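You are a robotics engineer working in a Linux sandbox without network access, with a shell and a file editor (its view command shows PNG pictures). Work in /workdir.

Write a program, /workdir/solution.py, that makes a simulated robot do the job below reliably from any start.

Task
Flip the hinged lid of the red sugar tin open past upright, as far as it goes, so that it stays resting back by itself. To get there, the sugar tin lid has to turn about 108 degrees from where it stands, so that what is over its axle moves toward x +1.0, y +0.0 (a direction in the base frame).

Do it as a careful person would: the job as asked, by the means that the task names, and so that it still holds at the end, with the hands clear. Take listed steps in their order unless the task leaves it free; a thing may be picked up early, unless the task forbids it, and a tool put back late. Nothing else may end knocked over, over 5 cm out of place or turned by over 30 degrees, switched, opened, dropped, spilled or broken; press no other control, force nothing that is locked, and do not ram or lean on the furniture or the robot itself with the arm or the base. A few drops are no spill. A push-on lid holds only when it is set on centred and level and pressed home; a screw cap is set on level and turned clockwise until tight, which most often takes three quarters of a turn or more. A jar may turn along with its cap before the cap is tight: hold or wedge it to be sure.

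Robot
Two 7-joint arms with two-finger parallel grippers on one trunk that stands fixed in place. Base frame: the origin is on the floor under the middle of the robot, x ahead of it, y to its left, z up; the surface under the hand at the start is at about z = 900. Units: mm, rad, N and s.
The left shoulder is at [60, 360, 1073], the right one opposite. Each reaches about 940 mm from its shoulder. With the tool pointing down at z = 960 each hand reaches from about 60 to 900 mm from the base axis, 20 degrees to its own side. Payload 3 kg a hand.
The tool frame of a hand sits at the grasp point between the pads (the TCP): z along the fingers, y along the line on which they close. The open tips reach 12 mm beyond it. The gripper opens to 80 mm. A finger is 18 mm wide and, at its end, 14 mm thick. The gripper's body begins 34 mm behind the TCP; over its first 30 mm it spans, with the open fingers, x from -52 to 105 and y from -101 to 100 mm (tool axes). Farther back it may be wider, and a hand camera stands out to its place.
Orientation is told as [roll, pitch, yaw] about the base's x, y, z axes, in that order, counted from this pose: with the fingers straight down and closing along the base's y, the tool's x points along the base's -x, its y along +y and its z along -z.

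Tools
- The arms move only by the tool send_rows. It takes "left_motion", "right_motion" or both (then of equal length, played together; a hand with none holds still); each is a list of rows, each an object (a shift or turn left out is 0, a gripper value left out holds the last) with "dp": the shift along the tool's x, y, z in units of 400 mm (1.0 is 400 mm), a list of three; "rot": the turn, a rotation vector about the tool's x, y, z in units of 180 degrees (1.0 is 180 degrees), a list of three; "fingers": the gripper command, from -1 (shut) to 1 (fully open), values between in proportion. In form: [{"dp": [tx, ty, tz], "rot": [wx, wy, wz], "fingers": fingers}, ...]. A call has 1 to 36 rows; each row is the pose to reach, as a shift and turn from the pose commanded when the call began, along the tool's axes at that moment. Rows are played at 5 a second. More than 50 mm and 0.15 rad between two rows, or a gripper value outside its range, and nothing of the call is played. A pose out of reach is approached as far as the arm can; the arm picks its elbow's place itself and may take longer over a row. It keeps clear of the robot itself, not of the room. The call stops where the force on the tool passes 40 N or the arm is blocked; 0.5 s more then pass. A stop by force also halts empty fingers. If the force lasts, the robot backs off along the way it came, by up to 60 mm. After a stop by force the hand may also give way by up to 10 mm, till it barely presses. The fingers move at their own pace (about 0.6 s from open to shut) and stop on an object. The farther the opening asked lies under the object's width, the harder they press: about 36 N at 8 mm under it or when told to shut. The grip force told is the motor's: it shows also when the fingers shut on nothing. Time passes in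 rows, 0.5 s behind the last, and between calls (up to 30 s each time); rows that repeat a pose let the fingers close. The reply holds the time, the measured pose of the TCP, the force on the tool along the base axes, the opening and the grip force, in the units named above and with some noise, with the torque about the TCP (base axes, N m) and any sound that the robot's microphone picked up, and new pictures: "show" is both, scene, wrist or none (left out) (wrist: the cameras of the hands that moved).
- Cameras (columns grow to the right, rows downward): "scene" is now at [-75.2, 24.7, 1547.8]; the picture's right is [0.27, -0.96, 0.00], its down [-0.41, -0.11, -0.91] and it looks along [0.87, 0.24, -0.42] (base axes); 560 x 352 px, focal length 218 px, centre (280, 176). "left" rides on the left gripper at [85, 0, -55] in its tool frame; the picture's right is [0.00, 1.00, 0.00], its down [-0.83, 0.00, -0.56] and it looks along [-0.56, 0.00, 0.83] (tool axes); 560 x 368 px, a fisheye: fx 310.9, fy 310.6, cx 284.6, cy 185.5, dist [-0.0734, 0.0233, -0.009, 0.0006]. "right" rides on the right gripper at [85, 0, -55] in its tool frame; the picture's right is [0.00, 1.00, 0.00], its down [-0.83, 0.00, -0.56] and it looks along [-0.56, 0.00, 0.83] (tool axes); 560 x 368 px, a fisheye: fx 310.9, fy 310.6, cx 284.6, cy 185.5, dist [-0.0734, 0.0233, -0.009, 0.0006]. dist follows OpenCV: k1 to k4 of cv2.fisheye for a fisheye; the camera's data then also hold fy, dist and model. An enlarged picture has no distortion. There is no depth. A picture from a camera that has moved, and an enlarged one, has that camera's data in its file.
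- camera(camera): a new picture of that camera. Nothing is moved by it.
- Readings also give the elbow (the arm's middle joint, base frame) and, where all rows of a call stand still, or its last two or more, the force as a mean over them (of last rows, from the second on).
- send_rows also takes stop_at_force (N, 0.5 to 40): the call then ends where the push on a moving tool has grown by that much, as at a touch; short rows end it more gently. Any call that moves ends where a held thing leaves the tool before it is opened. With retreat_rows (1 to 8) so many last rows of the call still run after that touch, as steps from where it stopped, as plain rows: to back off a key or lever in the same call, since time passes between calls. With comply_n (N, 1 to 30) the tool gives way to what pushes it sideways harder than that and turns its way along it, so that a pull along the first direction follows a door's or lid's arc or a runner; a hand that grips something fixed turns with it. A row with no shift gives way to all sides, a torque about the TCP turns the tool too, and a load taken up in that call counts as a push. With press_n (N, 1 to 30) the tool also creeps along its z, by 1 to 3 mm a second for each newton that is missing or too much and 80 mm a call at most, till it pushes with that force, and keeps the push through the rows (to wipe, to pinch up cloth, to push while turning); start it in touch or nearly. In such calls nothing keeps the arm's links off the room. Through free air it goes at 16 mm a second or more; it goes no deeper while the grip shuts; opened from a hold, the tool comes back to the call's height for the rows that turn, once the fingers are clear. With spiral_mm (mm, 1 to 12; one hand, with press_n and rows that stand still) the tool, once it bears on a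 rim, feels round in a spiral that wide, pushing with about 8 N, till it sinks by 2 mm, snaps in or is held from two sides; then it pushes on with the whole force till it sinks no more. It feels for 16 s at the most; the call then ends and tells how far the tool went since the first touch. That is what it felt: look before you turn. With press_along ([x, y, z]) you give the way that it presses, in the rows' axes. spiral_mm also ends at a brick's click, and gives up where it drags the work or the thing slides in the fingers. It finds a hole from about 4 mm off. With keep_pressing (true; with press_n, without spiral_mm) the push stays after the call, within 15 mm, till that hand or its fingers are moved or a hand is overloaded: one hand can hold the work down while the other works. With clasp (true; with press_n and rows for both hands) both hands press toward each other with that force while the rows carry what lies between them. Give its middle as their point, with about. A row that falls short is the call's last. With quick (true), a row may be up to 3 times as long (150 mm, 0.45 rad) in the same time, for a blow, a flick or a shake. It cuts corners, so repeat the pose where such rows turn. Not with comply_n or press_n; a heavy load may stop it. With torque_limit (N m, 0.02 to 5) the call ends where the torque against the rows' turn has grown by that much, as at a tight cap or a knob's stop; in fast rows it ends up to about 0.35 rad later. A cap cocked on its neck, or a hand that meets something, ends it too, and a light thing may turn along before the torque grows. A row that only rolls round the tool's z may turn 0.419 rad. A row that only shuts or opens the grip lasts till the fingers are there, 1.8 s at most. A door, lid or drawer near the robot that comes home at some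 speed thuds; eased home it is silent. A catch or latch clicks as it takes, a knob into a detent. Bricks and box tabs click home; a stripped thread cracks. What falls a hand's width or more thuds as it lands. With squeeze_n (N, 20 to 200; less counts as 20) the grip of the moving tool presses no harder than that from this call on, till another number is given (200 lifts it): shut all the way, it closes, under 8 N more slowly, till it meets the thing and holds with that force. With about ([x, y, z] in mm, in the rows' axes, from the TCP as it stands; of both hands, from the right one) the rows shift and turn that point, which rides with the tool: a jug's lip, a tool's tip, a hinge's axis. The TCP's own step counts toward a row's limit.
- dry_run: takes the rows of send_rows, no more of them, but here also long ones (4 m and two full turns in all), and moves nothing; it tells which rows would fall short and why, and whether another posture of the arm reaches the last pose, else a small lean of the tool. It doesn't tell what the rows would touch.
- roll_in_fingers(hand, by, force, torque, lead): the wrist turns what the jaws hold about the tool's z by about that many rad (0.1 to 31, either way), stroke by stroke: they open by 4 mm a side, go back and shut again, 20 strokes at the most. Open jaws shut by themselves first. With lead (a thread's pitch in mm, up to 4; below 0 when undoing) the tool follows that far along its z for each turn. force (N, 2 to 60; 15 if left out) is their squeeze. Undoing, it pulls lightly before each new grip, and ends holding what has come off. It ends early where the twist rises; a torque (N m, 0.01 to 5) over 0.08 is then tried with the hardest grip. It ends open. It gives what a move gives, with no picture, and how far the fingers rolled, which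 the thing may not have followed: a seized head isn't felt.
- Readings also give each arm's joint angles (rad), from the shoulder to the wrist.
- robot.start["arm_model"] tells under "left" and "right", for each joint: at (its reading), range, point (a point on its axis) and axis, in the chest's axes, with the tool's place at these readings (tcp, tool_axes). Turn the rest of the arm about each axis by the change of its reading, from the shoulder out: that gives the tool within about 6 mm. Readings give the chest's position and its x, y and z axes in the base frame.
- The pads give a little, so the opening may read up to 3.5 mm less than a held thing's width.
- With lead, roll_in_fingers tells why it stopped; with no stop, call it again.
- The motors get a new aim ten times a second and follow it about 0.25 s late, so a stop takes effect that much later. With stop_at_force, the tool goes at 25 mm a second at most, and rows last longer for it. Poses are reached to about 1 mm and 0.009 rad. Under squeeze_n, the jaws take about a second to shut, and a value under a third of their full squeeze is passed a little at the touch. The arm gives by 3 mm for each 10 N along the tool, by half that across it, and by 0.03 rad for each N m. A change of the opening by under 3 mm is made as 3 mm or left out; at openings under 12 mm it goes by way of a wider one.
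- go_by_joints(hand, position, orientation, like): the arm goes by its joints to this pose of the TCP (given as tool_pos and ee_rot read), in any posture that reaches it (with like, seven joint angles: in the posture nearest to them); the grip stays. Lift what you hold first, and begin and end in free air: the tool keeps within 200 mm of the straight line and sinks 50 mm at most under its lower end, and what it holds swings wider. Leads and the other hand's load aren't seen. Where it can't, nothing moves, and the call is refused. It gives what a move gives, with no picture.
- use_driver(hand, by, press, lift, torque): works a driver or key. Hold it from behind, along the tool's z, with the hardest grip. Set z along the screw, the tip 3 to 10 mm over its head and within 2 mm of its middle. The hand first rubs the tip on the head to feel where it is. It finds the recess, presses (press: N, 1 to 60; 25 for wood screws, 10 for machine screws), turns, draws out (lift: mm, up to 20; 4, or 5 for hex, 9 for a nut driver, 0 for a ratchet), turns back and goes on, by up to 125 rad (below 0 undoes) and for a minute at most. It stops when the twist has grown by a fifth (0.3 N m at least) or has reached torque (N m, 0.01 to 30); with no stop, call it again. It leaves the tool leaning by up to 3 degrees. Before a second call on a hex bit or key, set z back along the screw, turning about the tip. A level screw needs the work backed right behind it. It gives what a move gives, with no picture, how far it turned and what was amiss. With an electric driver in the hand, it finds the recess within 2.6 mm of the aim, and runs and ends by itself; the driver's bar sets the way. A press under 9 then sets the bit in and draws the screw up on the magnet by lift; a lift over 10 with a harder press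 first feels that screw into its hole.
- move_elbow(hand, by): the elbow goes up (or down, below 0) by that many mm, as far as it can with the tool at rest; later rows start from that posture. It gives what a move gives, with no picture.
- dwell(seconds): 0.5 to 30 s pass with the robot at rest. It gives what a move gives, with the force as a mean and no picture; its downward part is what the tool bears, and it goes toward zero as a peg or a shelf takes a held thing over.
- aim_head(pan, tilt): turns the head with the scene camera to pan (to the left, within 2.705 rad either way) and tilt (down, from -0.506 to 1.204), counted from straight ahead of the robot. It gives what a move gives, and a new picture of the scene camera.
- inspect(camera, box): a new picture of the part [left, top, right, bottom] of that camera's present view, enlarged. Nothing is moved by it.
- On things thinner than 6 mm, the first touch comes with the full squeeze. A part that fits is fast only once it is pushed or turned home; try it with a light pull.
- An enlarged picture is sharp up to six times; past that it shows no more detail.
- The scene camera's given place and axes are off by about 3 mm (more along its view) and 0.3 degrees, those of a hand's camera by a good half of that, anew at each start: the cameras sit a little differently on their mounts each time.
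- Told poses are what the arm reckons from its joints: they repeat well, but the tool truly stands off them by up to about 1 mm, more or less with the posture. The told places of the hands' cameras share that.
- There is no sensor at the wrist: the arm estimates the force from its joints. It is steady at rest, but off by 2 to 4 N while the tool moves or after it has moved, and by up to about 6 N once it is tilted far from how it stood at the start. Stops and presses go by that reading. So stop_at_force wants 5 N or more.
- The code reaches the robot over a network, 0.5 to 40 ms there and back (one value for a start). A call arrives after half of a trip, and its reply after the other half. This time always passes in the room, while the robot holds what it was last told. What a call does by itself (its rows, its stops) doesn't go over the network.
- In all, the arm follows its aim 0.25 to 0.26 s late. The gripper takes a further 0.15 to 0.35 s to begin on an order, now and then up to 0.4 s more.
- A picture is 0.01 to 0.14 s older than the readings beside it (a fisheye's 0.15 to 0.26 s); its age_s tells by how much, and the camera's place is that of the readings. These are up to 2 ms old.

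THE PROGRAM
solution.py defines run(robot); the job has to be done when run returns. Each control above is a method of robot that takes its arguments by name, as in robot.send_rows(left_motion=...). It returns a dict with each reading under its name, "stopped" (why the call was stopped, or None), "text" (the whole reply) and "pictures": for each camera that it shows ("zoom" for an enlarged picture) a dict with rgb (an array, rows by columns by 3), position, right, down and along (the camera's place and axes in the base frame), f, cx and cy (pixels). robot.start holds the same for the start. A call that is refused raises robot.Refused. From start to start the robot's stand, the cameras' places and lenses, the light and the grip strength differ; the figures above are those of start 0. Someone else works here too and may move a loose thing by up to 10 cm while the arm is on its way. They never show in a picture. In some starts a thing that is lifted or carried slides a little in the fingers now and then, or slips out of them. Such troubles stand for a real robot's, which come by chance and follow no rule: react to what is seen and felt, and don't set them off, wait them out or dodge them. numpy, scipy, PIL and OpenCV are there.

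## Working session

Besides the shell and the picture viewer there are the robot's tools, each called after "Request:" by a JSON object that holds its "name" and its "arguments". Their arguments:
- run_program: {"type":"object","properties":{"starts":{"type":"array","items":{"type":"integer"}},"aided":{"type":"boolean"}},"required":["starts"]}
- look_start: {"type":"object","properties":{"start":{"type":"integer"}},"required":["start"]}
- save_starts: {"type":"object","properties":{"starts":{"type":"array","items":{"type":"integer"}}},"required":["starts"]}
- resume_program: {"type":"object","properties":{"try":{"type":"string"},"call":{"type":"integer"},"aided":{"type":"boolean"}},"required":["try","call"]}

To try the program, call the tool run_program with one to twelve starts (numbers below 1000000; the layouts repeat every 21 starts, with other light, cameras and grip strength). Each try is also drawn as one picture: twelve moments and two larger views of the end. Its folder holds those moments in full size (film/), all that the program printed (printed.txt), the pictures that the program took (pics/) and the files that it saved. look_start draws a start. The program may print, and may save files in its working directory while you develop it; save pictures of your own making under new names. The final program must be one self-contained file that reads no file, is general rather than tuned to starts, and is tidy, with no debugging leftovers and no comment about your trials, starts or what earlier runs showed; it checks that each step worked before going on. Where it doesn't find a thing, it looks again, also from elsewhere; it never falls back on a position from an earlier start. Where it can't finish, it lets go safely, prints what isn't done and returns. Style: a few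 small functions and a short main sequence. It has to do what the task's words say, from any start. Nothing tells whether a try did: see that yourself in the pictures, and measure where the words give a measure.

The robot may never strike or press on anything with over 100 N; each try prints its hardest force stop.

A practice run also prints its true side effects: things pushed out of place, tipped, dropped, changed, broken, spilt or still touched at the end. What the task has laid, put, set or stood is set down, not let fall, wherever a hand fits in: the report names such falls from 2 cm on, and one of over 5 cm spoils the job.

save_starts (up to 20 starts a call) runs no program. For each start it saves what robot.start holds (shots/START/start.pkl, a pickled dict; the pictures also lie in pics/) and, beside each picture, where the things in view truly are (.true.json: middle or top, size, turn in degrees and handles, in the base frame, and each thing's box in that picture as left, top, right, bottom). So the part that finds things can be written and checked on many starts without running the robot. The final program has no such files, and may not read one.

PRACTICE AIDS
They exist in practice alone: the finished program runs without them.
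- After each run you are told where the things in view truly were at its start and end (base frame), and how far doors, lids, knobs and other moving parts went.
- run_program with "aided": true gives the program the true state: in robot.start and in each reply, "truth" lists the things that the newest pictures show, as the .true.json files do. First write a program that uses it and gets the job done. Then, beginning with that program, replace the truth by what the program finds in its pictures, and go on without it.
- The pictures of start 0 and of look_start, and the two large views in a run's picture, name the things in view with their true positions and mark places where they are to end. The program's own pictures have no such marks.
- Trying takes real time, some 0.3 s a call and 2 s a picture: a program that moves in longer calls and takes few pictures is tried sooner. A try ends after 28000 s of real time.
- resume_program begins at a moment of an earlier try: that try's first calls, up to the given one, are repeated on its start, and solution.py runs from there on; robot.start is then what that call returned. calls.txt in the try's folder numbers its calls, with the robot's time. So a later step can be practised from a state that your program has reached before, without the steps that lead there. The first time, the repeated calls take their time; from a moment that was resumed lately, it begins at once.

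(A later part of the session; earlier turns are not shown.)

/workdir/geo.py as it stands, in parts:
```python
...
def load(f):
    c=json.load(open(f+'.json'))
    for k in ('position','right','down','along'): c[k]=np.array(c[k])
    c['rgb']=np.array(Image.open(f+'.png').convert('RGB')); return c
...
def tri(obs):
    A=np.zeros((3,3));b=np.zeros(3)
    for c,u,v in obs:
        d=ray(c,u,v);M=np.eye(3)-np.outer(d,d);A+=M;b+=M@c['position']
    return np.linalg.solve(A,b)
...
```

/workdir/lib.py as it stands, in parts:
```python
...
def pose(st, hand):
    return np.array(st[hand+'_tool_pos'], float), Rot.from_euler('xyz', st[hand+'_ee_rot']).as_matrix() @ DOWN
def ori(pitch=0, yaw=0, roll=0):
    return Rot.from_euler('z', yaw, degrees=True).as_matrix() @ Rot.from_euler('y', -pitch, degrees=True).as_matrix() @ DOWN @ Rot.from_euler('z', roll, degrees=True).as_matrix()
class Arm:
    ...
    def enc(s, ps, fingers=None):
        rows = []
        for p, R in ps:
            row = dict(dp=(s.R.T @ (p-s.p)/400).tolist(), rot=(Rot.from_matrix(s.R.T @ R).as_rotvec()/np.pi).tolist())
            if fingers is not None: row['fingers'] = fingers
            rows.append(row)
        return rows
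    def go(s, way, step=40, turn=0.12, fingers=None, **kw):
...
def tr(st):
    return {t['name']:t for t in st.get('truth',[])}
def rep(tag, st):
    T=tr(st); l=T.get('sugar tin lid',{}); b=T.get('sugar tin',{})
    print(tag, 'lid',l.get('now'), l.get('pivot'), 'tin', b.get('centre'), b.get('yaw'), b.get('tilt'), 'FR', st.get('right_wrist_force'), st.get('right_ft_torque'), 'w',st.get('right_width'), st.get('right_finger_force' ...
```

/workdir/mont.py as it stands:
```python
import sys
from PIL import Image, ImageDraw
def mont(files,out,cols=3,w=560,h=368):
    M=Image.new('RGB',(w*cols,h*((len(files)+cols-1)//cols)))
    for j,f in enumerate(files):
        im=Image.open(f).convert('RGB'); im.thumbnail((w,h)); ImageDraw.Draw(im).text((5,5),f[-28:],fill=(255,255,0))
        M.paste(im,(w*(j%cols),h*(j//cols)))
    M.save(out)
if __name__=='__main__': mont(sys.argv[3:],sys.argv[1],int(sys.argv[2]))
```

View /workdir/pics/a.png

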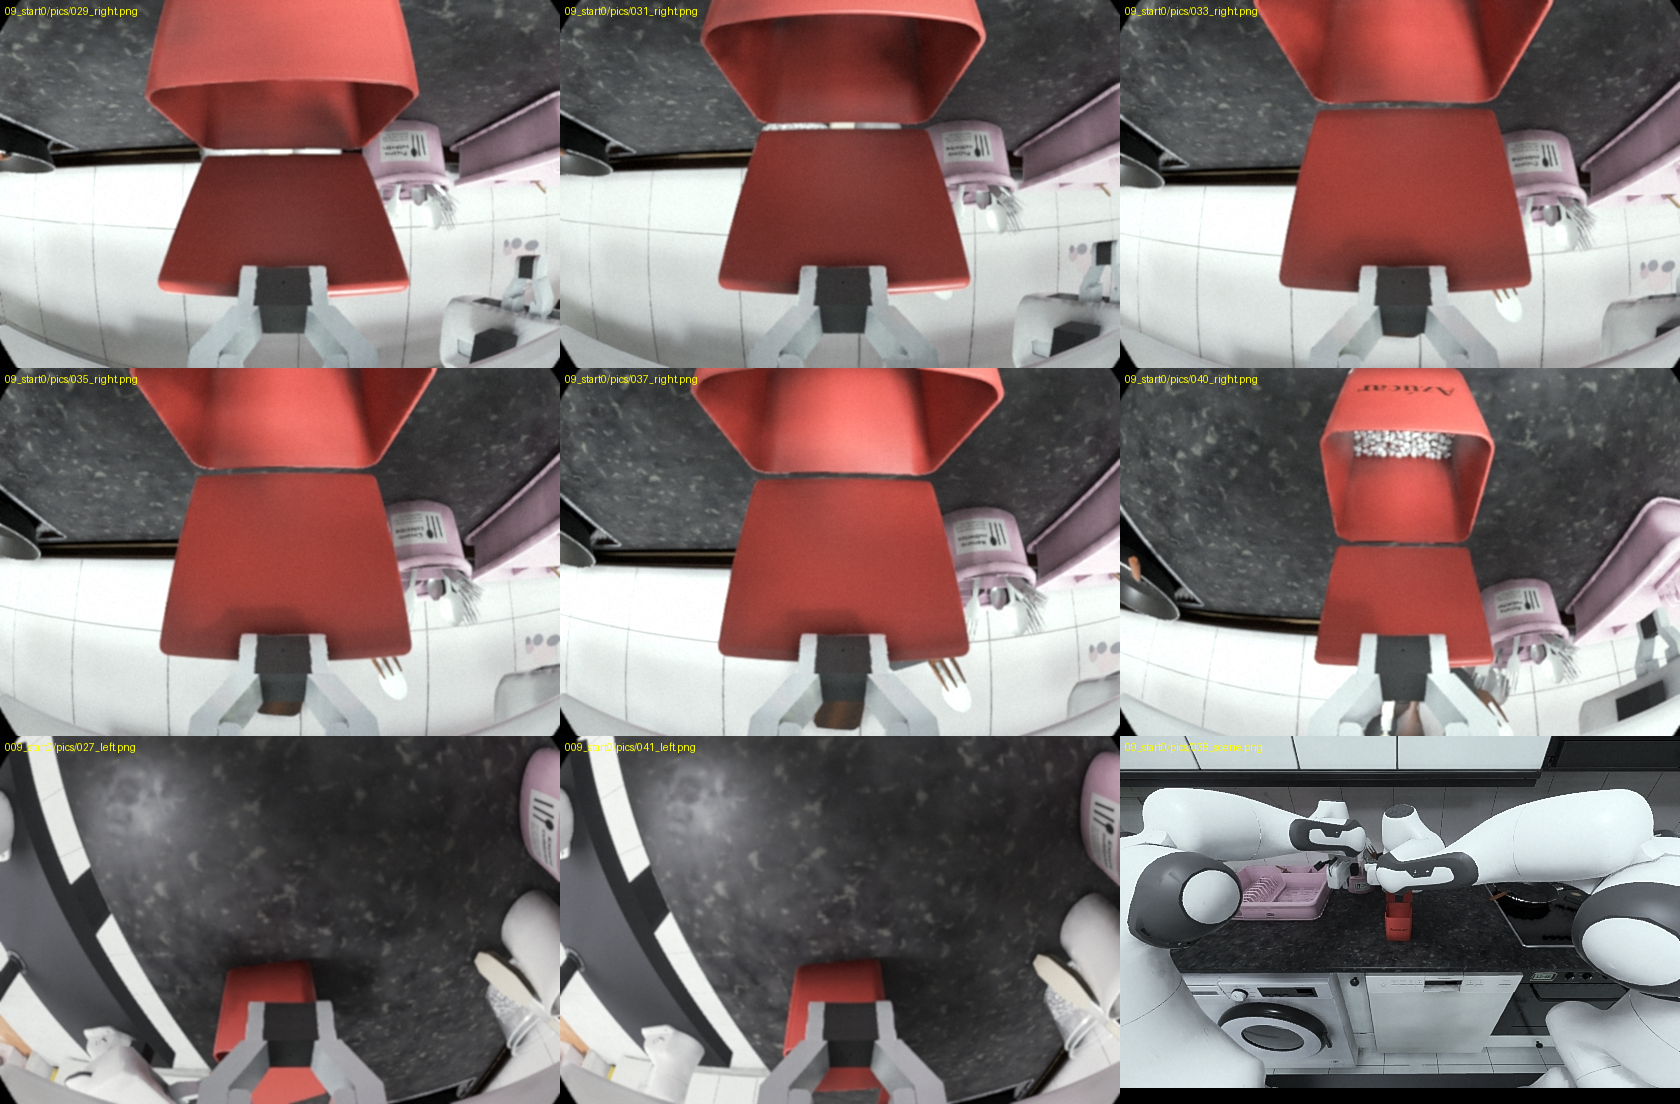

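```bash
cd /workdir; cat > ex6.py <<'E'
def rx(a): return Rot.from_euler('x',a,degrees=True).as_matrix()
def run(robot):
    st = robot.start
    A = Arm(robot, 'right', st); L = Arm(robot, 'left', st)
    piv = np.array(tr(st)['sugar tin lid']['pivot'])
    def at(th, beta, out=0):
        t=np.radians(th); b=np.radians(beta)
        r=102+3+9*abs(np.cos(b))+12*np.sin(b)+out; h=3
        return piv + r*np.array([-np.cos(t),0,np.sin(t)]) + h*np.array([np.sin(t),0,np.cos(t)]), ori(beta-th)
    def look(tag):
        st=robot.dwell(seconds=0.5); robot.camera(camera='left'); s=robot.camera(camera='right'); s2=dict(st); s2['truth']=s['truth']; rep(tag,s2)
        T=tr(s); print('   ', st['right_joint angles'], st['right_elbow'])
        return np.array(T['sugar tin lid']['pivot']), T['sugar tin lid']['now']
    robot.aim_head(pan=0.0, tilt=0.65)
    side=(piv+[-30,190,120],ori(35,-90))
    L.go([([450,250,1200],ori(60))]); robot.dwell(seconds=0.5); robot.camera(camera='left')
    L.go([([480,270,1320],ori(60))]); robot.dwell(seconds=0.5); robot.camera(camera='left')
    L.go([([480,250,1150],ori(20,-40)),side])
    A.go([(piv+[-130,0,110],ori(10))],fingers=0.3); look('top')
    d=robot.dry_run(right_motion=A.enc([(piv+[-130,0,110],ori(10)),(piv+[100,0,110],ori(0)),(piv+[300,0,110],ori(0))])); print(d)
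    d=robot.dry_run(right_motion=A.enc([at(0,45,40),at(0,45)])); print(d)
    A.go([at(0,45,40)]); look('standoff')
    A.go([at(0,45)],step=8,stop_at_force=8); look('at')
    st=A.go([at(0,45)]*5,fingers=-1); rep('grip',st)
    RL=rx(-15)@ori(0,-179)
    L.go([(piv+[0,150,90],RL),(piv+[3,15,50],RL)],fingers=-1); st=L.go([(piv+[3,15,28],RL)],step=10); rep('over',st)
    st=robot.send_rows(left_motion=[{}]*10, press_n=25, press_along=(L.R.T@[0,0,-1]).tolist(), keep_pressing=True); L.p,L.R=pose(st,'left'); print(L.p); look('press')
    for a,b in ((0,2),(2,4),(4,12)):
        A.go([at(t,45) for t in np.linspace(a,b,5)[1:]]); look('lift%d'%b)
    L.p,L.R=pose(A.st,'left')
    L.go([(piv+[3,15,50],RL)],step=8); L.go([(piv+[0,150,90],RL),side],fingers=1); look('free')
    th=12;beta=45
    for end,nb in ((40,85),(78,128),(112,None)):
        st=A.go([at(t,beta) for t in np.linspace(th,end,14)[1:]]); look('turned%d'%end)
        st=A.go([at(end,beta)]*5,fingers=0.3)
        A.go([at(end,beta,30)],step=10)
        if nb is None: break
        beta=nb
        A.go([at(end,beta,30)]); piv,th=look('standoff')
        A.go([at(th,beta)],step=8,stop_at_force=8); st=A.go([at(th,beta)]*5,fingers=-1); rep('grip',st)
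    A.go([(piv+[-40,0,160],ori(15))]); look('end')
E
cat lib.py ex6.py > solution.py
```

```text
(no output)
```

Request:
{"name": "run_program", "arguments": {"starts": [0], "aided": true}}

```text
start 0: the program ran to its end; ended at 83 s after 80 calls; force stops 0; side effects: none; picture: runs/010_start0/film.png
truly, at the start (base frame, mm): sugar tin lid middle [599.0, 0.0, 1025.0], turned to -0.0 degrees (shut 0.0, open 110.0); sugar tin middle [600.0, 0.0, 960.0], turned -90.0 degrees
truly, at the end (base frame, mm): sugar tin lid middle [675.0, -2.0, 1070.0], turned to 109.9 degrees (shut 0.0, open 110.0); sugar tin middle [603.0, -1.0, 960.0], turned -90.0 degrees; fork middle [931.0, 207.0, 982.0], turned 117.0 degrees; wooden fork middle [952.0, 76.0, 1029.0], turned 88.0 degrees; fork middle [946.0, 229.0, 973.0], turned 96.0 degrees; tongs arm middle [926.0, -11.0, 996.0], turned to 0.2 degrees (shut 0.0, open 18.0); fork middle [960.0, 193.0, 999.0], turned -18.0 degrees; plastic cooking spoon middle [975.0, 88.0, 1047.0], turned 101.0 degrees; nylon scraper middle [941.0, 60.0, 1011.0], turned 73.0 degrees; fork middle [960.0, 240.0, 984.0], turned 90.0 degrees; spoon middle [957.0, 245.0, 995.0], turned 44.0 degrees; fork middle [974.0, 152.0, 999.0], turned -83.0 degrees; kitchen tongs middle [954.0, -18.0, 1020.0], turned 167.0 degrees; fork middle [973.0, 264.0, 996.0], turned 90.0 degrees; cutlery drainer middle [968.0, 210.0, 969.0], turned -90.0 degrees; fork middle [981.0, 262.0, 997.0], turned 86.0 degrees
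truly, parts that move: sugar tin lid turns from 0 (shut) to 110 (open) degrees: -0 at the start, -0 to 110 on the way, 109.9 at the end; tongs arm turns from 0 (shut) to 18 (open) degrees: 0.2 at the start, 0.2 to 0.2 on the way, 0.2 at the end; tongs lock ring slides from 0 (shut) to 6 (open) mm: 0 at the start, 0 to 0 on the way, 0 at the end
['time: 39.0', 'right hand out of reach, approached as far as the arm can: row 4 (row 4: the arm would meet the other arm; short by 6.0 mm and 0.052 rad)', "right joints allow a turn about the tool's z of: [0.698, -4.538]"]
lift12 lid 9.2 [651.0, 0.0, 1022.0] tin [600.0, 0.0, 960.0] -90.0 0 FR [2.7, -0.8, -1.1] [0.11, -0.02, 0.34] w 27.4 35.5 FL [-2.4, -1.7, 26.6] None []
    [0.272, 0.023, 0.414, 2.253, -0.864, 0.525, 1.374] [131.1, -305.9, 1387.0]
SHORT left [ 652.9   14.9 1059. ] [ 654.   15. 1072.] ['time: 41.5', "left joints allow a turn about the tool's z of: [0.698, -1.571]"]
free lid 9.5 [651.0, -1.0, 1022.0] tin [600.0, 0.0, 960.0] -90.0 0 FR [-0.6, -2.0, 0.5] [0.08, -0.14, 0.08] w 27.4 35.6 FL [2.4, -0.5, 2.4] None []
    [0.272, 0.021, 0.415, 2.253, -0.867, 0.531, 1.382] [129.9, -306.1, 1387.0]
turned40 lid 40.5 [651.0, -1.0, 1022.0] tin [600.0, 0.0, 960.0] -90.0 0 FR [-2.1, -0.3, 0.5] [-0.22, -0.24, 0.0] w 27.4 36.0 FL [2.2, -0.1, 2.2] None []
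    [0.237, 0.161, 0.424, 1.815, -0.131, 1.112, 0.714] [173.1, -298.0, 1373.0]
standoff lid 40.3 [651.0, -1.0, 1022.0] tin [600.0, 0.0, 960.0] -90.0 0 FR [0.7, -0.7, 0.4] [0.11, -0.08, 0.17] w 52.4 0.0 FL [1.5, -0.2, 2.5] None []
    [0.211, -0.091, 0.473, 2.227, -0.929, 0.545, 1.4] [95.0, -313.9, 1394.0]
grip lid 40.2 [651.0, -1.0, 1022.0] tin [600.0, -1.0, 960.0] -90.0 0 FR [-0.4, -2.6, 1.2] [0.15, -0.09, 0.11] w 27.2 35.7 FL [1.5, -1.2, 1.8] None []
turned78 lid 78.4 [651.0, -1.0, 1023.0] tin [601.0, -1.0, 960.0] -90.0 0 FR [0.4, -1.0, -1.0] [0.07, -0.2, 0.09] w 27.4 36.0 FL [0.8, -1.0, 1.6] None []
    [0.178, 0.332, 0.48, 1.518, -0.234, 1.234, 0.695] [223.1, -291.9, 1348.1]
standoff lid 78.4 [652.0, -1.0, 1022.0] tin [601.0, -1.0, 960.0] -90.0 0 FR [-0.3, -2.6, 0.2] [0.21, -0.24, 0.18] w 52.4 0.1 FL [1.9, -0.2, 0.2] None []
    [0.225, 0.047, 0.391, 1.991, -1.007, 0.565, 1.34] [142.1, -308.8, 1384.8]
grip lid 78.4 [652.0, -1.0, 1022.0] tin [601.0, -1.0, 960.0] -90.0 0 FR [0.6, -3.3, 1.8] [0.32, -0.07, 0.34] w 27.4 35.8 FL [2.1, 0.1, 0.8] None []
turned112 lid 110.0 [655.0, -1.0, 1022.0] tin [604.0, -1.0, 960.0] -91.0 0 FR [0.1, -2.5, 2.7] [0.04, -0.13, 0.26] w 27.4 35.9 FL [2.7, -0.9, 2.1] None []
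    [0.183, 0.469, 0.475, 1.379, -0.415, 1.129, 0.728] [257.9, -284.9, 1322.1]
end lid 109.9 [654.0, -1.0, 1022.0] tin [603.0, -1.0, 960.0] -90.0 0 FR [-0.5, -0.8, -0.8] [0.07, -0.28, -0.12] w 52.4 0.2 FL [2.4, -1.6, 1.2] None []
    [0.148, 0.197, 0.517, 1.62, -0.281, 1.152, 0.737] [185.0, -299.9, 1368.9]
```

```bash
cd /workdir; head -22 runs/010_start0/printed.txt | cut -c1-700; P=runs/010_start0/pics; ls $P/*.png | xargs -n1 basename | tr '\n' ' '; python3 mont.py pics/a.png 3 $(ls $P/*left.png | sed -n '2,4p;13p;15p;16p') $(ls $P/*right.png | sed -n '2,5p;8p;11p;13p;14p;15p')
```

```text
top lid -0.0 [651.0, 0.0, 1022.0] tin [600.0, 0.0, 960.0] -90.0 0 FR [-0.3, -0.1, 0.6] [-0.02, -0.17, 0.05] w 52.0 0.0 FL [2.5, -2.4, 2.3] None []
    [0.365, 0.0, 0.326, 1.948, -0.126, 1.061, 0.749] [123.1, -306.9, 1389.1]
{'stopped': None, 'text': 'right hand would fall short: row 2, 3 (row 2: the arm is stretched; short by 22.0 mm and 0.017 rad; no clear posture reaches the last pose from here)', 'right hand would fall short': 'row 2, 3 (row 2: the arm is stretched; short by 22.0 mm and 0.017 rad; no clear posture reaches the last pose from here)', 'truth': [{'name': 'sugar tin lid', 'centre': [599.0, 0.0, 1025.0], 'handles': [[542.0, 0.0, 1025.0]], 'moves': 'turns', 'axis': [0.0, 1.0, 0.0], 'pivot': [651.0, 0.0, 1022.0], 'now': -0.0, 'shut_open': [0.0, 110.0]}, {'name': 'sugar tin', 'centre': [600.0, 0.0, 960.0], 'size': [100.0, 100.0, 120.0], 'yaw': -90.0, 'tilt': 0, 'foot_top_z': [900.0, 1020.0]}, {'name'
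{'stopped': None, 'text': 'every row is in reach', 'every row is in reach': '', 'truth': [{'name': 'sugar tin lid', 'centre': [599.0, 0.0, 1025.0], 'handles': [[542.0, 0.0, 1025.0]], 'moves': 'turns', 'axis': [0.0, 1.0, 0.0], 'pivot': [651.0, 0.0, 1022.0], 'now': -0.0, 'shut_open': [0.0, 110.0]}, {'name': 'sugar tin', 'centre': [600.0, 0.0, 960.0], 'size': [100.0, 100.0, 120.0], 'yaw': -90.0, 'tilt': 0, 'foot_top_z': [900.0, 1020.0]}, {'name': 'fork', 'centre': [931.0, 207.0, 982.0], 'size': [205.0, 24.0, 7.0], 'yaw': 117.0, 'tilt': 117, 'foot_top_z': [898.0, 1066.0]}, {'name': 'wooden fork', 'centre': [952.0, 76.0, 1029.0], 'size': [280.0, 36.0, 9.0], 'yaw': 88.0, 'tilt': 70, 'foot_top_z': 
standoff lid -0.0 [651.0, 0.0, 1022.0] tin [600.0, 0.0, 960.0] -90.0 0 FR [-0.6, -0.3, 0.6] [0.03, -0.17, 0.12] w 52.0 0.1 FL [1.8, -1.9, 1.9] None []
    [0.307, -0.044, 0.429, 2.375, -1.244, 0.504, 1.773] [108.1, -309.0, 1391.8]
at lid -0.0 [651.0, 0.0, 1022.0] tin [600.0, 0.0, 960.0] -90.0 0 FR [1.0, -2.2, 0.9] [0.09, -0.09, -0.01] w 52.0 0.1 FL [2.9, -1.6, 0.6] None []
    [0.283, 0.051, 0.403, 2.276, -1.276, 0.499, 1.752] [139.0, -302.9, 1384.9]
grip lid 0.0 [651.0, 0.0, 1022.0] tin [600.0, 0.0, 960.0] -90.0 0 FR [1.0, -2.1, 1.2] [0.19, -0.03, 0.1] w 27.4 36.0 FL [2.8, -1.5, 0.7] None []
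over lid 0.0 [651.0, 0.0, 1022.0] tin [600.0, 0.0, 960.0] -90.0 0 FR [-0.5, -1.9, 1.3] [0.08, -0.06, 0.12] w 27.4 36.0 FL [0.2, -1.4, 1.7] None []
[ 654.9   14.3 1041.9]
press lid -0.0 [651.0, 0.0, 1022.0] tin [600.0, 0.0, 960.0] -90.0 0 FR [2.1, -2.0, 2.9] [0.23, 0.08, 0.25] w 27.4 35.8 FL [-4.2, -1.8, 26.1] None []
    [0.284, 0.049, 0.403, 2.278, -1.288, 0.501, 1.765] [139.0, -303.2, 1384.9]
lift2 lid 1.1 [652.0, 0.0, 1022.0] tin [600.0, 0.0, 960.0] -90.0 0 FR [4.3, -0.5, -0.5] [0.12, 0.14, 0.19] w 27.4 35.9 FL [-2.9, -1.8, 26.2] None []
    [0.279, 0.045, 0.405, 2.274, -1.197, 0.497, 1.676] [138.1, -304.1, 1385.0]
lift4 lid 3.8 [652.0, 0.0, 1022.0] tin [600.0, 0.0, 960.0] -90.0 0 FR [2.6, -0.8, -0.8] [0.15, -0.01, 0.06] w 27.4 35.5 FL [-1.8, -1.9, 25.8] None []
    [0.276, 0.037, 0.407, 2.271, -1.1, 0.497, 1.585] [134.9, -305.1, 1386.0]
SHORT right [ 5.3250e+02 -2.0000e-01  1.0441e+03] [ 534.39348616    0.         1049.85250143] ['time: 39.0', 'right hand out of reach, approached as far as the arm can: row 4 (row 4: the arm would meet the other arm; short by 6.0 mm and 0.052 rad)', "right joints allow a turn about the tool's z of: [0.698, -4.538]"]
lift12 lid 9.2 [651.0, 0.0, 1022.0] tin [600.0, 0.0, 960.0] -90.0 0 FR [2.7, -0.8, -1.1] [0.11, -0.02, 0.34] w 27.4 35.5 FL [-2.4, -1.7, 26.6] None []
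    [0.272, 0.023, 0.414, 2.253, -0.864, 0.525, 1.374] [131.1, -305.9, 1387.0]
SHORT left [ 652.9   14.9 1059. ] [ 654.   15. 1072.] ['time: 41.5', "left joints allow a turn about the tool's z of: [0.698, -1.571]"]
free lid 9.5 [651.0, -1.0, 1022.0] tin [600.0, 0.0, 960.0] -90.0 0 FR [-0.6, -2.0, 0.5] [0.08, -0.14, 0.08] w 27.4 35.6 FL [2.4, -0.5, 2.4] None []
000_left.png 000_right.png 000_scene.png 001_scene.png 004_left.png 008_left.png 013_left.png 014_right.png 019_left.png 020_right.png 024_left.png 025_right.png 033_left.png 034_right.png 037_left.png 038_right.png 041_left.png 042_right.png 046_left.png 047_right.png 052_left.png 053_right.png 057_left.png 058_right.png 064_left.png 065_right.png 071_left.png 072_right.png 078_left.png 079_right.png 085_left.png 086_right.png 092_left.png 093_right.png 
```

View /workdir/pics/a.png

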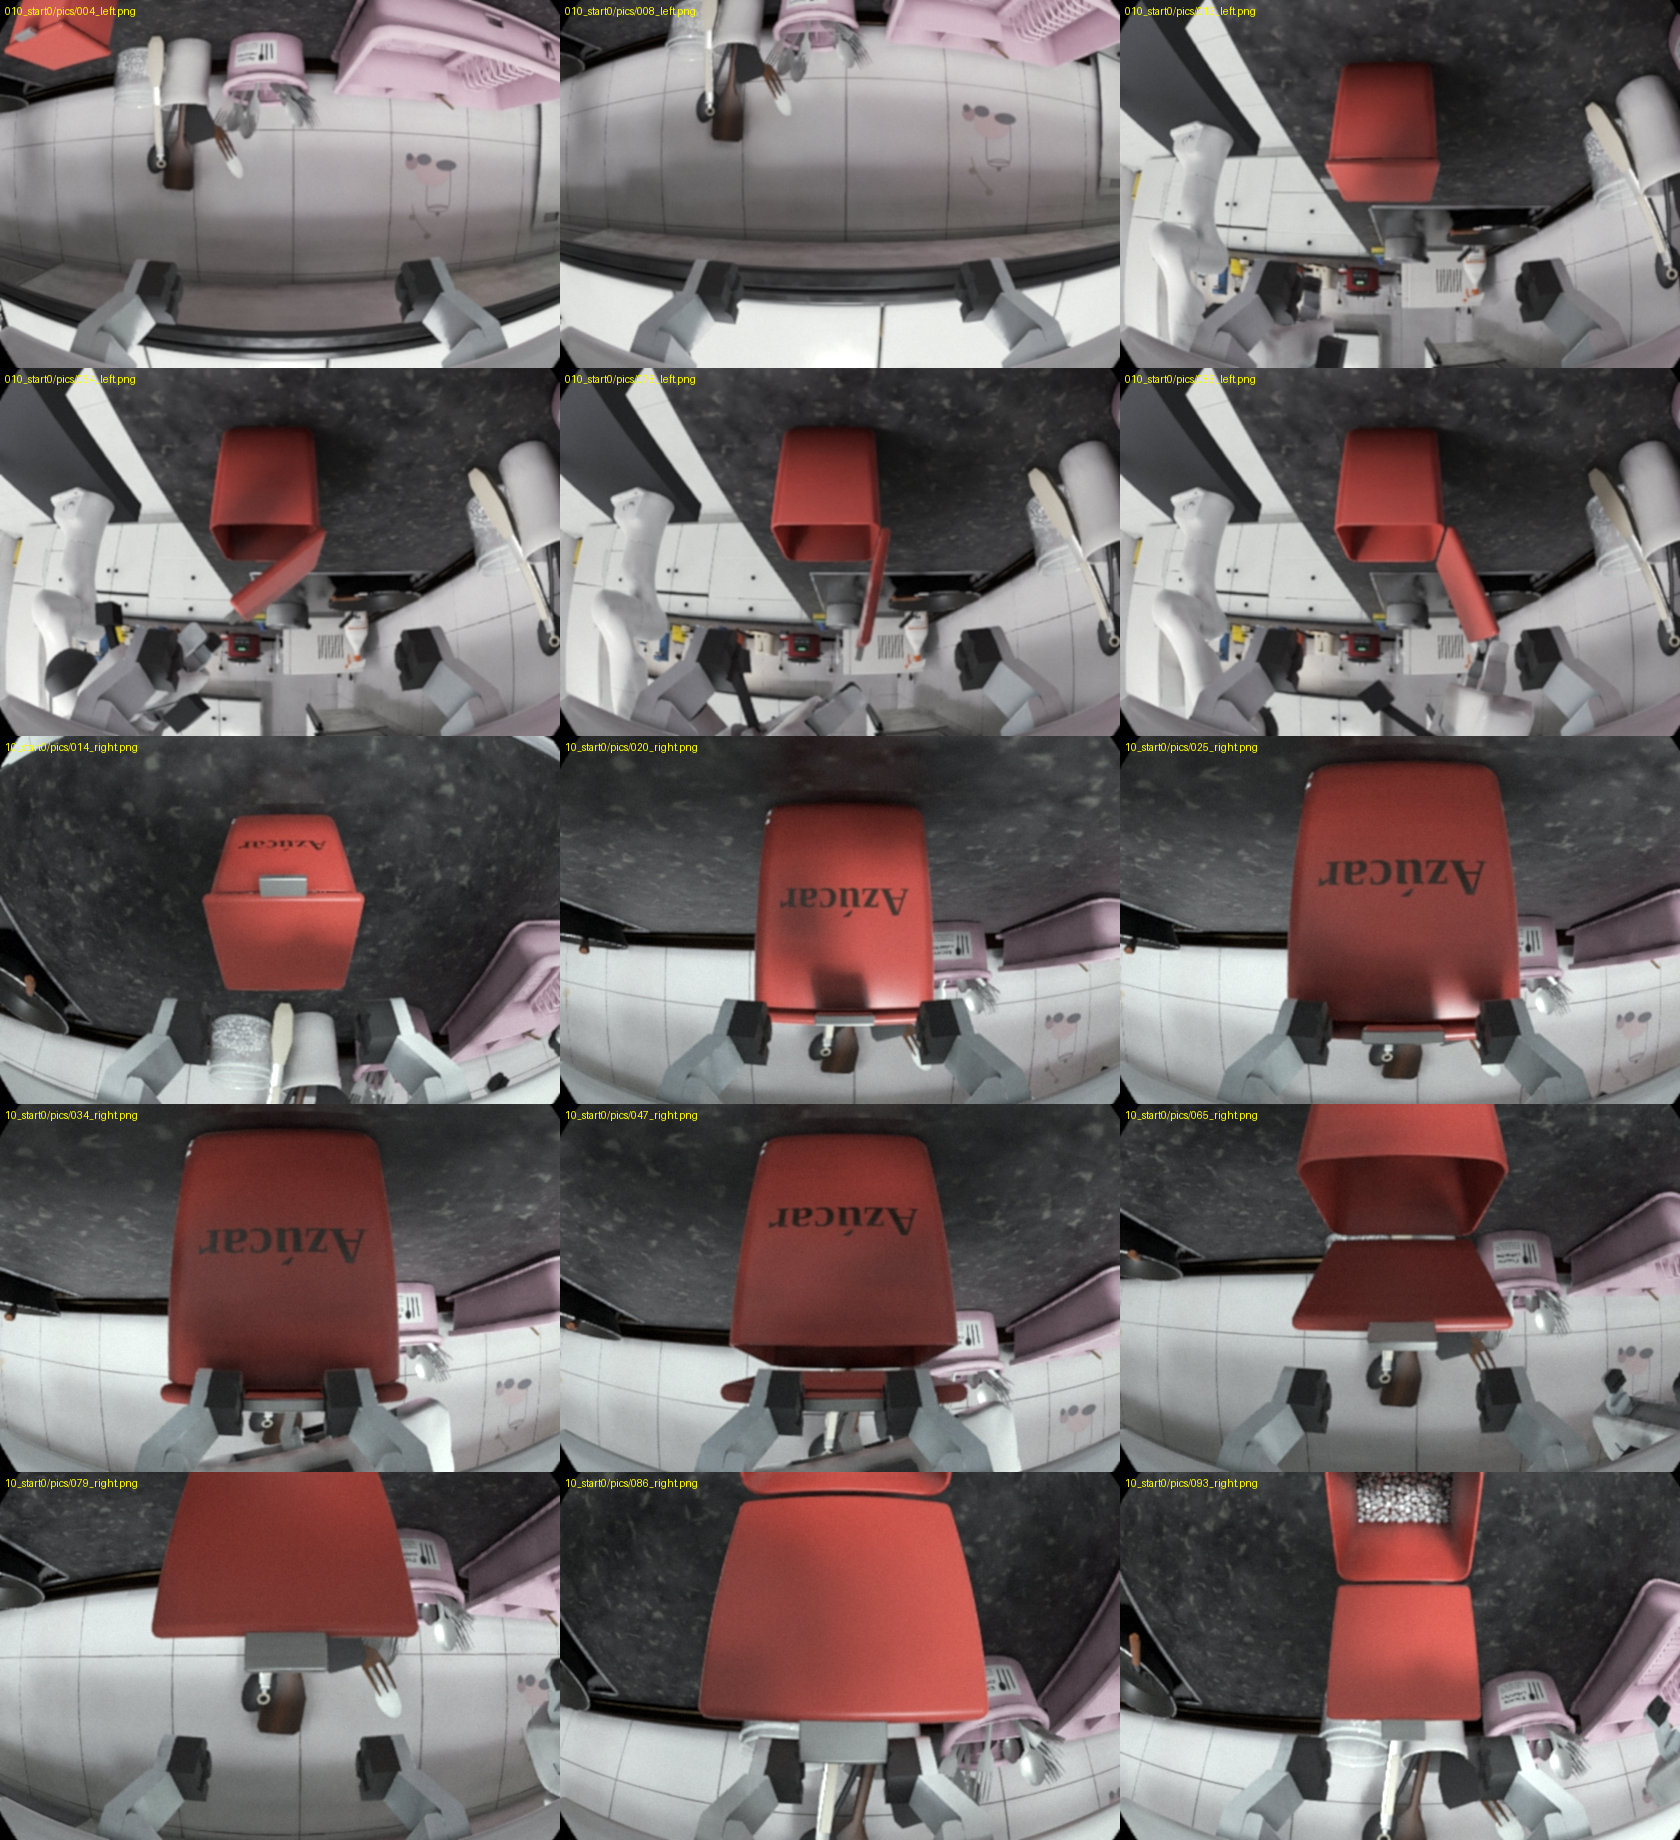

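```bash
cd /workdir; cat > cal.py <<'E'
from geo import *
from scipy.optimize import least_squares
import glob
P='runs/010_start0/pics/'
a,b=load(P+'004_left'),load(P+'008_left')
print('pelmet low edge',tri([(a,284,331),(b,284,259)]).round(), 'door low edge', tri([(a,284,358),(b,284,305)]).round(), 'wall top', tri([(a,284,279),(b,284,241)]).round())
def mask(rgb):
    r,g,b=cv2.GaussianBlur(rgb.astype(np.float32),(0,0),0.7).transpose(2,0,1)
    ex=r-np.maximum(g,b)
    return ((ex>0.36*r)&(ex>14)&(np.abs(g-b)<0.33*ex)).astype(np.uint8)
def rays(c,uv):
    a=(uv-[c['cx'],c['cy']])/[c['f'],c.get('fy',c['f'])]
    if c.get('model')=='fisheye': a=cv2.fisheye.undistortPoints(a[None],np.eye(3),np.array(c['dist']))[0]
    d=a[:,:1]*c['right']+a[:,1:]*c['down']+c['along']; return d/np.linalg.norm(d,axis=1,keepdims=True)
def outside(pts,eye,d):
    v=pts-eye; m=v.mean(0); m/=np.linalg.norm(m); u=np.cross(m,[0,1,0.3]);u/=np.linalg.norm(u);w=np.cross(m,u)
    flat=np.c_[v@u,v@w]/(v@m)[:,None]
    h=v[cv2.convexHull(flat.astype(np.float32),returnPoints=False).ravel()]
    n=np.cross(np.roll(h,-1,0),h); n/=np.linalg.norm(n,axis=1,keepdims=True)
    return (d@n.T).max(1)
def slab(x0,x1,hw,z0,z1,rc):
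    a=np.radians([0,30,60,90]); pts=[]
    for sx,x in ((-1,x0),(1,x1)):
        for sy in(-1,1):
            for t in a:
                for z in (z0,z1): pts.append([x+sx*rc*(np.cos(t)-1),sy*(hw+rc*(np.sin(t)-1)),z])
    return np.array(pts)
def parts(dim,piv,yaw,th):
    from scipy.spatial.transform import Rotation as Rot
    Z=Rot.from_euler('z',yaw,degrees=True);Y=Rot.from_euler('y',th,degrees=True)
    return [piv+Z.apply(slab(*dim[:6])), piv+(Z*Y).apply(slab(*dim[6:]))]
if __name__=='__main__':
    obs=[]
    for n,piv,th in [('013_left',[651,0,1022],0),('014_right',[651,0,1022],0),('019_left',[651,0,1022],0),('020_right',[651,0,1022],0),('025_right',[651,0,1022],0),('064_left',[651,-1,1022],40.3),('065_right',[651,-1,1022],40.3),('078_left',[652,-1,1022],78.4),('079_right',[652,-1,1022],78.4),('092_left',[654,-1,1022],109.9),('093_right',[654,-1,1022],109.9)]:
        c=load(P+n); m=mask(c['rgb'])
        cs=[x[:,0] for x in cv2.findContours(m,cv2.RETR_EXTERNAL,cv2.CHAIN_APPROX_NONE)[0] if len(x)>150]
        uv=np.vstack(cs).astype(float)[::3]; uv=uv[(uv>2).all(1)&(uv<[557,365]).all(1)]
        obs.append((n,c,rays(c,uv+0.5),np.array(piv,float),th,uv))
    def res(x):
        R=[]
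        for n,c,d,piv,th,uv in obs:
            off=x[12:15] if 'left' in n else x[15:18]
            eye=c['position']+off@np.array([c['right'],c['down'],c['along']])
            R.append(np.min([outside(p,eye,d) for p in parts(x[:12],piv,0,th)],0)*c['f'])
        return np.r_[np.concatenate(R),x[12:]*1.0]
    x0=np.r_[-101,-1,50,-122,-2,8,-102,0,51,0,6,3,np.zeros(6)]
    s=least_squares(res,x0,loss='cauchy',f_scale=1,x_scale=1,diff_step=None)
    print(s.x.round(1)); r=res(s.x); print(np.percentile(np.abs(r),[50,75,90]))
E
python3 cal.py
```

```text
pelmet low edge [ 737.  259. 1385.] door low edge [ 781.  259. 1467.] wall top [1175.  257. 1475.]
[-103.1   -0.3   51.2 -117.9   -4.    16.3 -101.    -0.7   51.5    1.6
    5.5    2.5   -1.3    2.3   -0.9    0.7    1.5   -1.7]
[0.68844949 1.45073999 4.81341436]
```

```bash
cd /workdir; python3 - <<'E'
s=open('cal.py').read()
s=s.replace("""    return ((ex>0.36*r)&(ex>14)&(np.abs(g-b)<0.33*ex)).astype(np.uint8)""","""    core=((ex>0.3*r)&(ex>14)&(np.abs(g-b)<0.33*ex)).astype(np.uint8); k=np.ones((5,5),np.uint8)
    return cv2.erode(core,k)|(cv2.dilate(core,k)&(ex>0.5*cv2.dilate(ex,np.ones((7,7),np.uint8))))""")
s+="""
    ims=[]
    for n,c,d,piv,th,uv in obs:
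        off=s.x[12:15] if 'left' in n else s.x[15:18]
        eye=c['position']+off@np.array([c['right'],c['down'],c['along']])
        r=np.min([outside(p,eye,d) for p in parts(s.x[:12],piv,0,th)],0)*c['f']
        im=c['rgb'].copy()
        for (u,v),e in zip(uv.astype(int),r): cv2.circle(im,(u,v),1,(0,255,0) if abs(e)<1 else (255,255,0) if e>0 else (0,160,255),-1)
        ims.append(im[:,120:440])
    ims.append(ims[0]*0)
    Image.fromarray(np.vstack([np.hstack(ims[i:i+4]) for i in (0,4,8)])).save('pics/a.png')
"""
open('cal.py','w').write(s)
E
python3 cal.py; python3 - <<'E'
from PIL import Image
P='/workdir/runs/010_start0/pics/'
M=Image.new('RGB',(1200,640))
for i,n in enumerate(['004_left','008_left']):
    M.paste(Image.open(P+n+'.png').crop((210,208,360,368)).resize((600,640),Image.BICUBIC),(600*i,0))
M.save('/workdir/pics/b.png')
E
```

```text
pelmet low edge [ 737.  259. 1385.] door low edge [ 781.  259. 1467.] wall top [1175.  257. 1475.]
[-101.7   -1.    50.5 -118.    -3.7   13.9 -100.6   -1.7   50.3    0.2
    5.6    1.2   -1.1    1.8    0.5    0.6    0.7    0.2]
[0.53717024 1.0336288  6.74541191]
```

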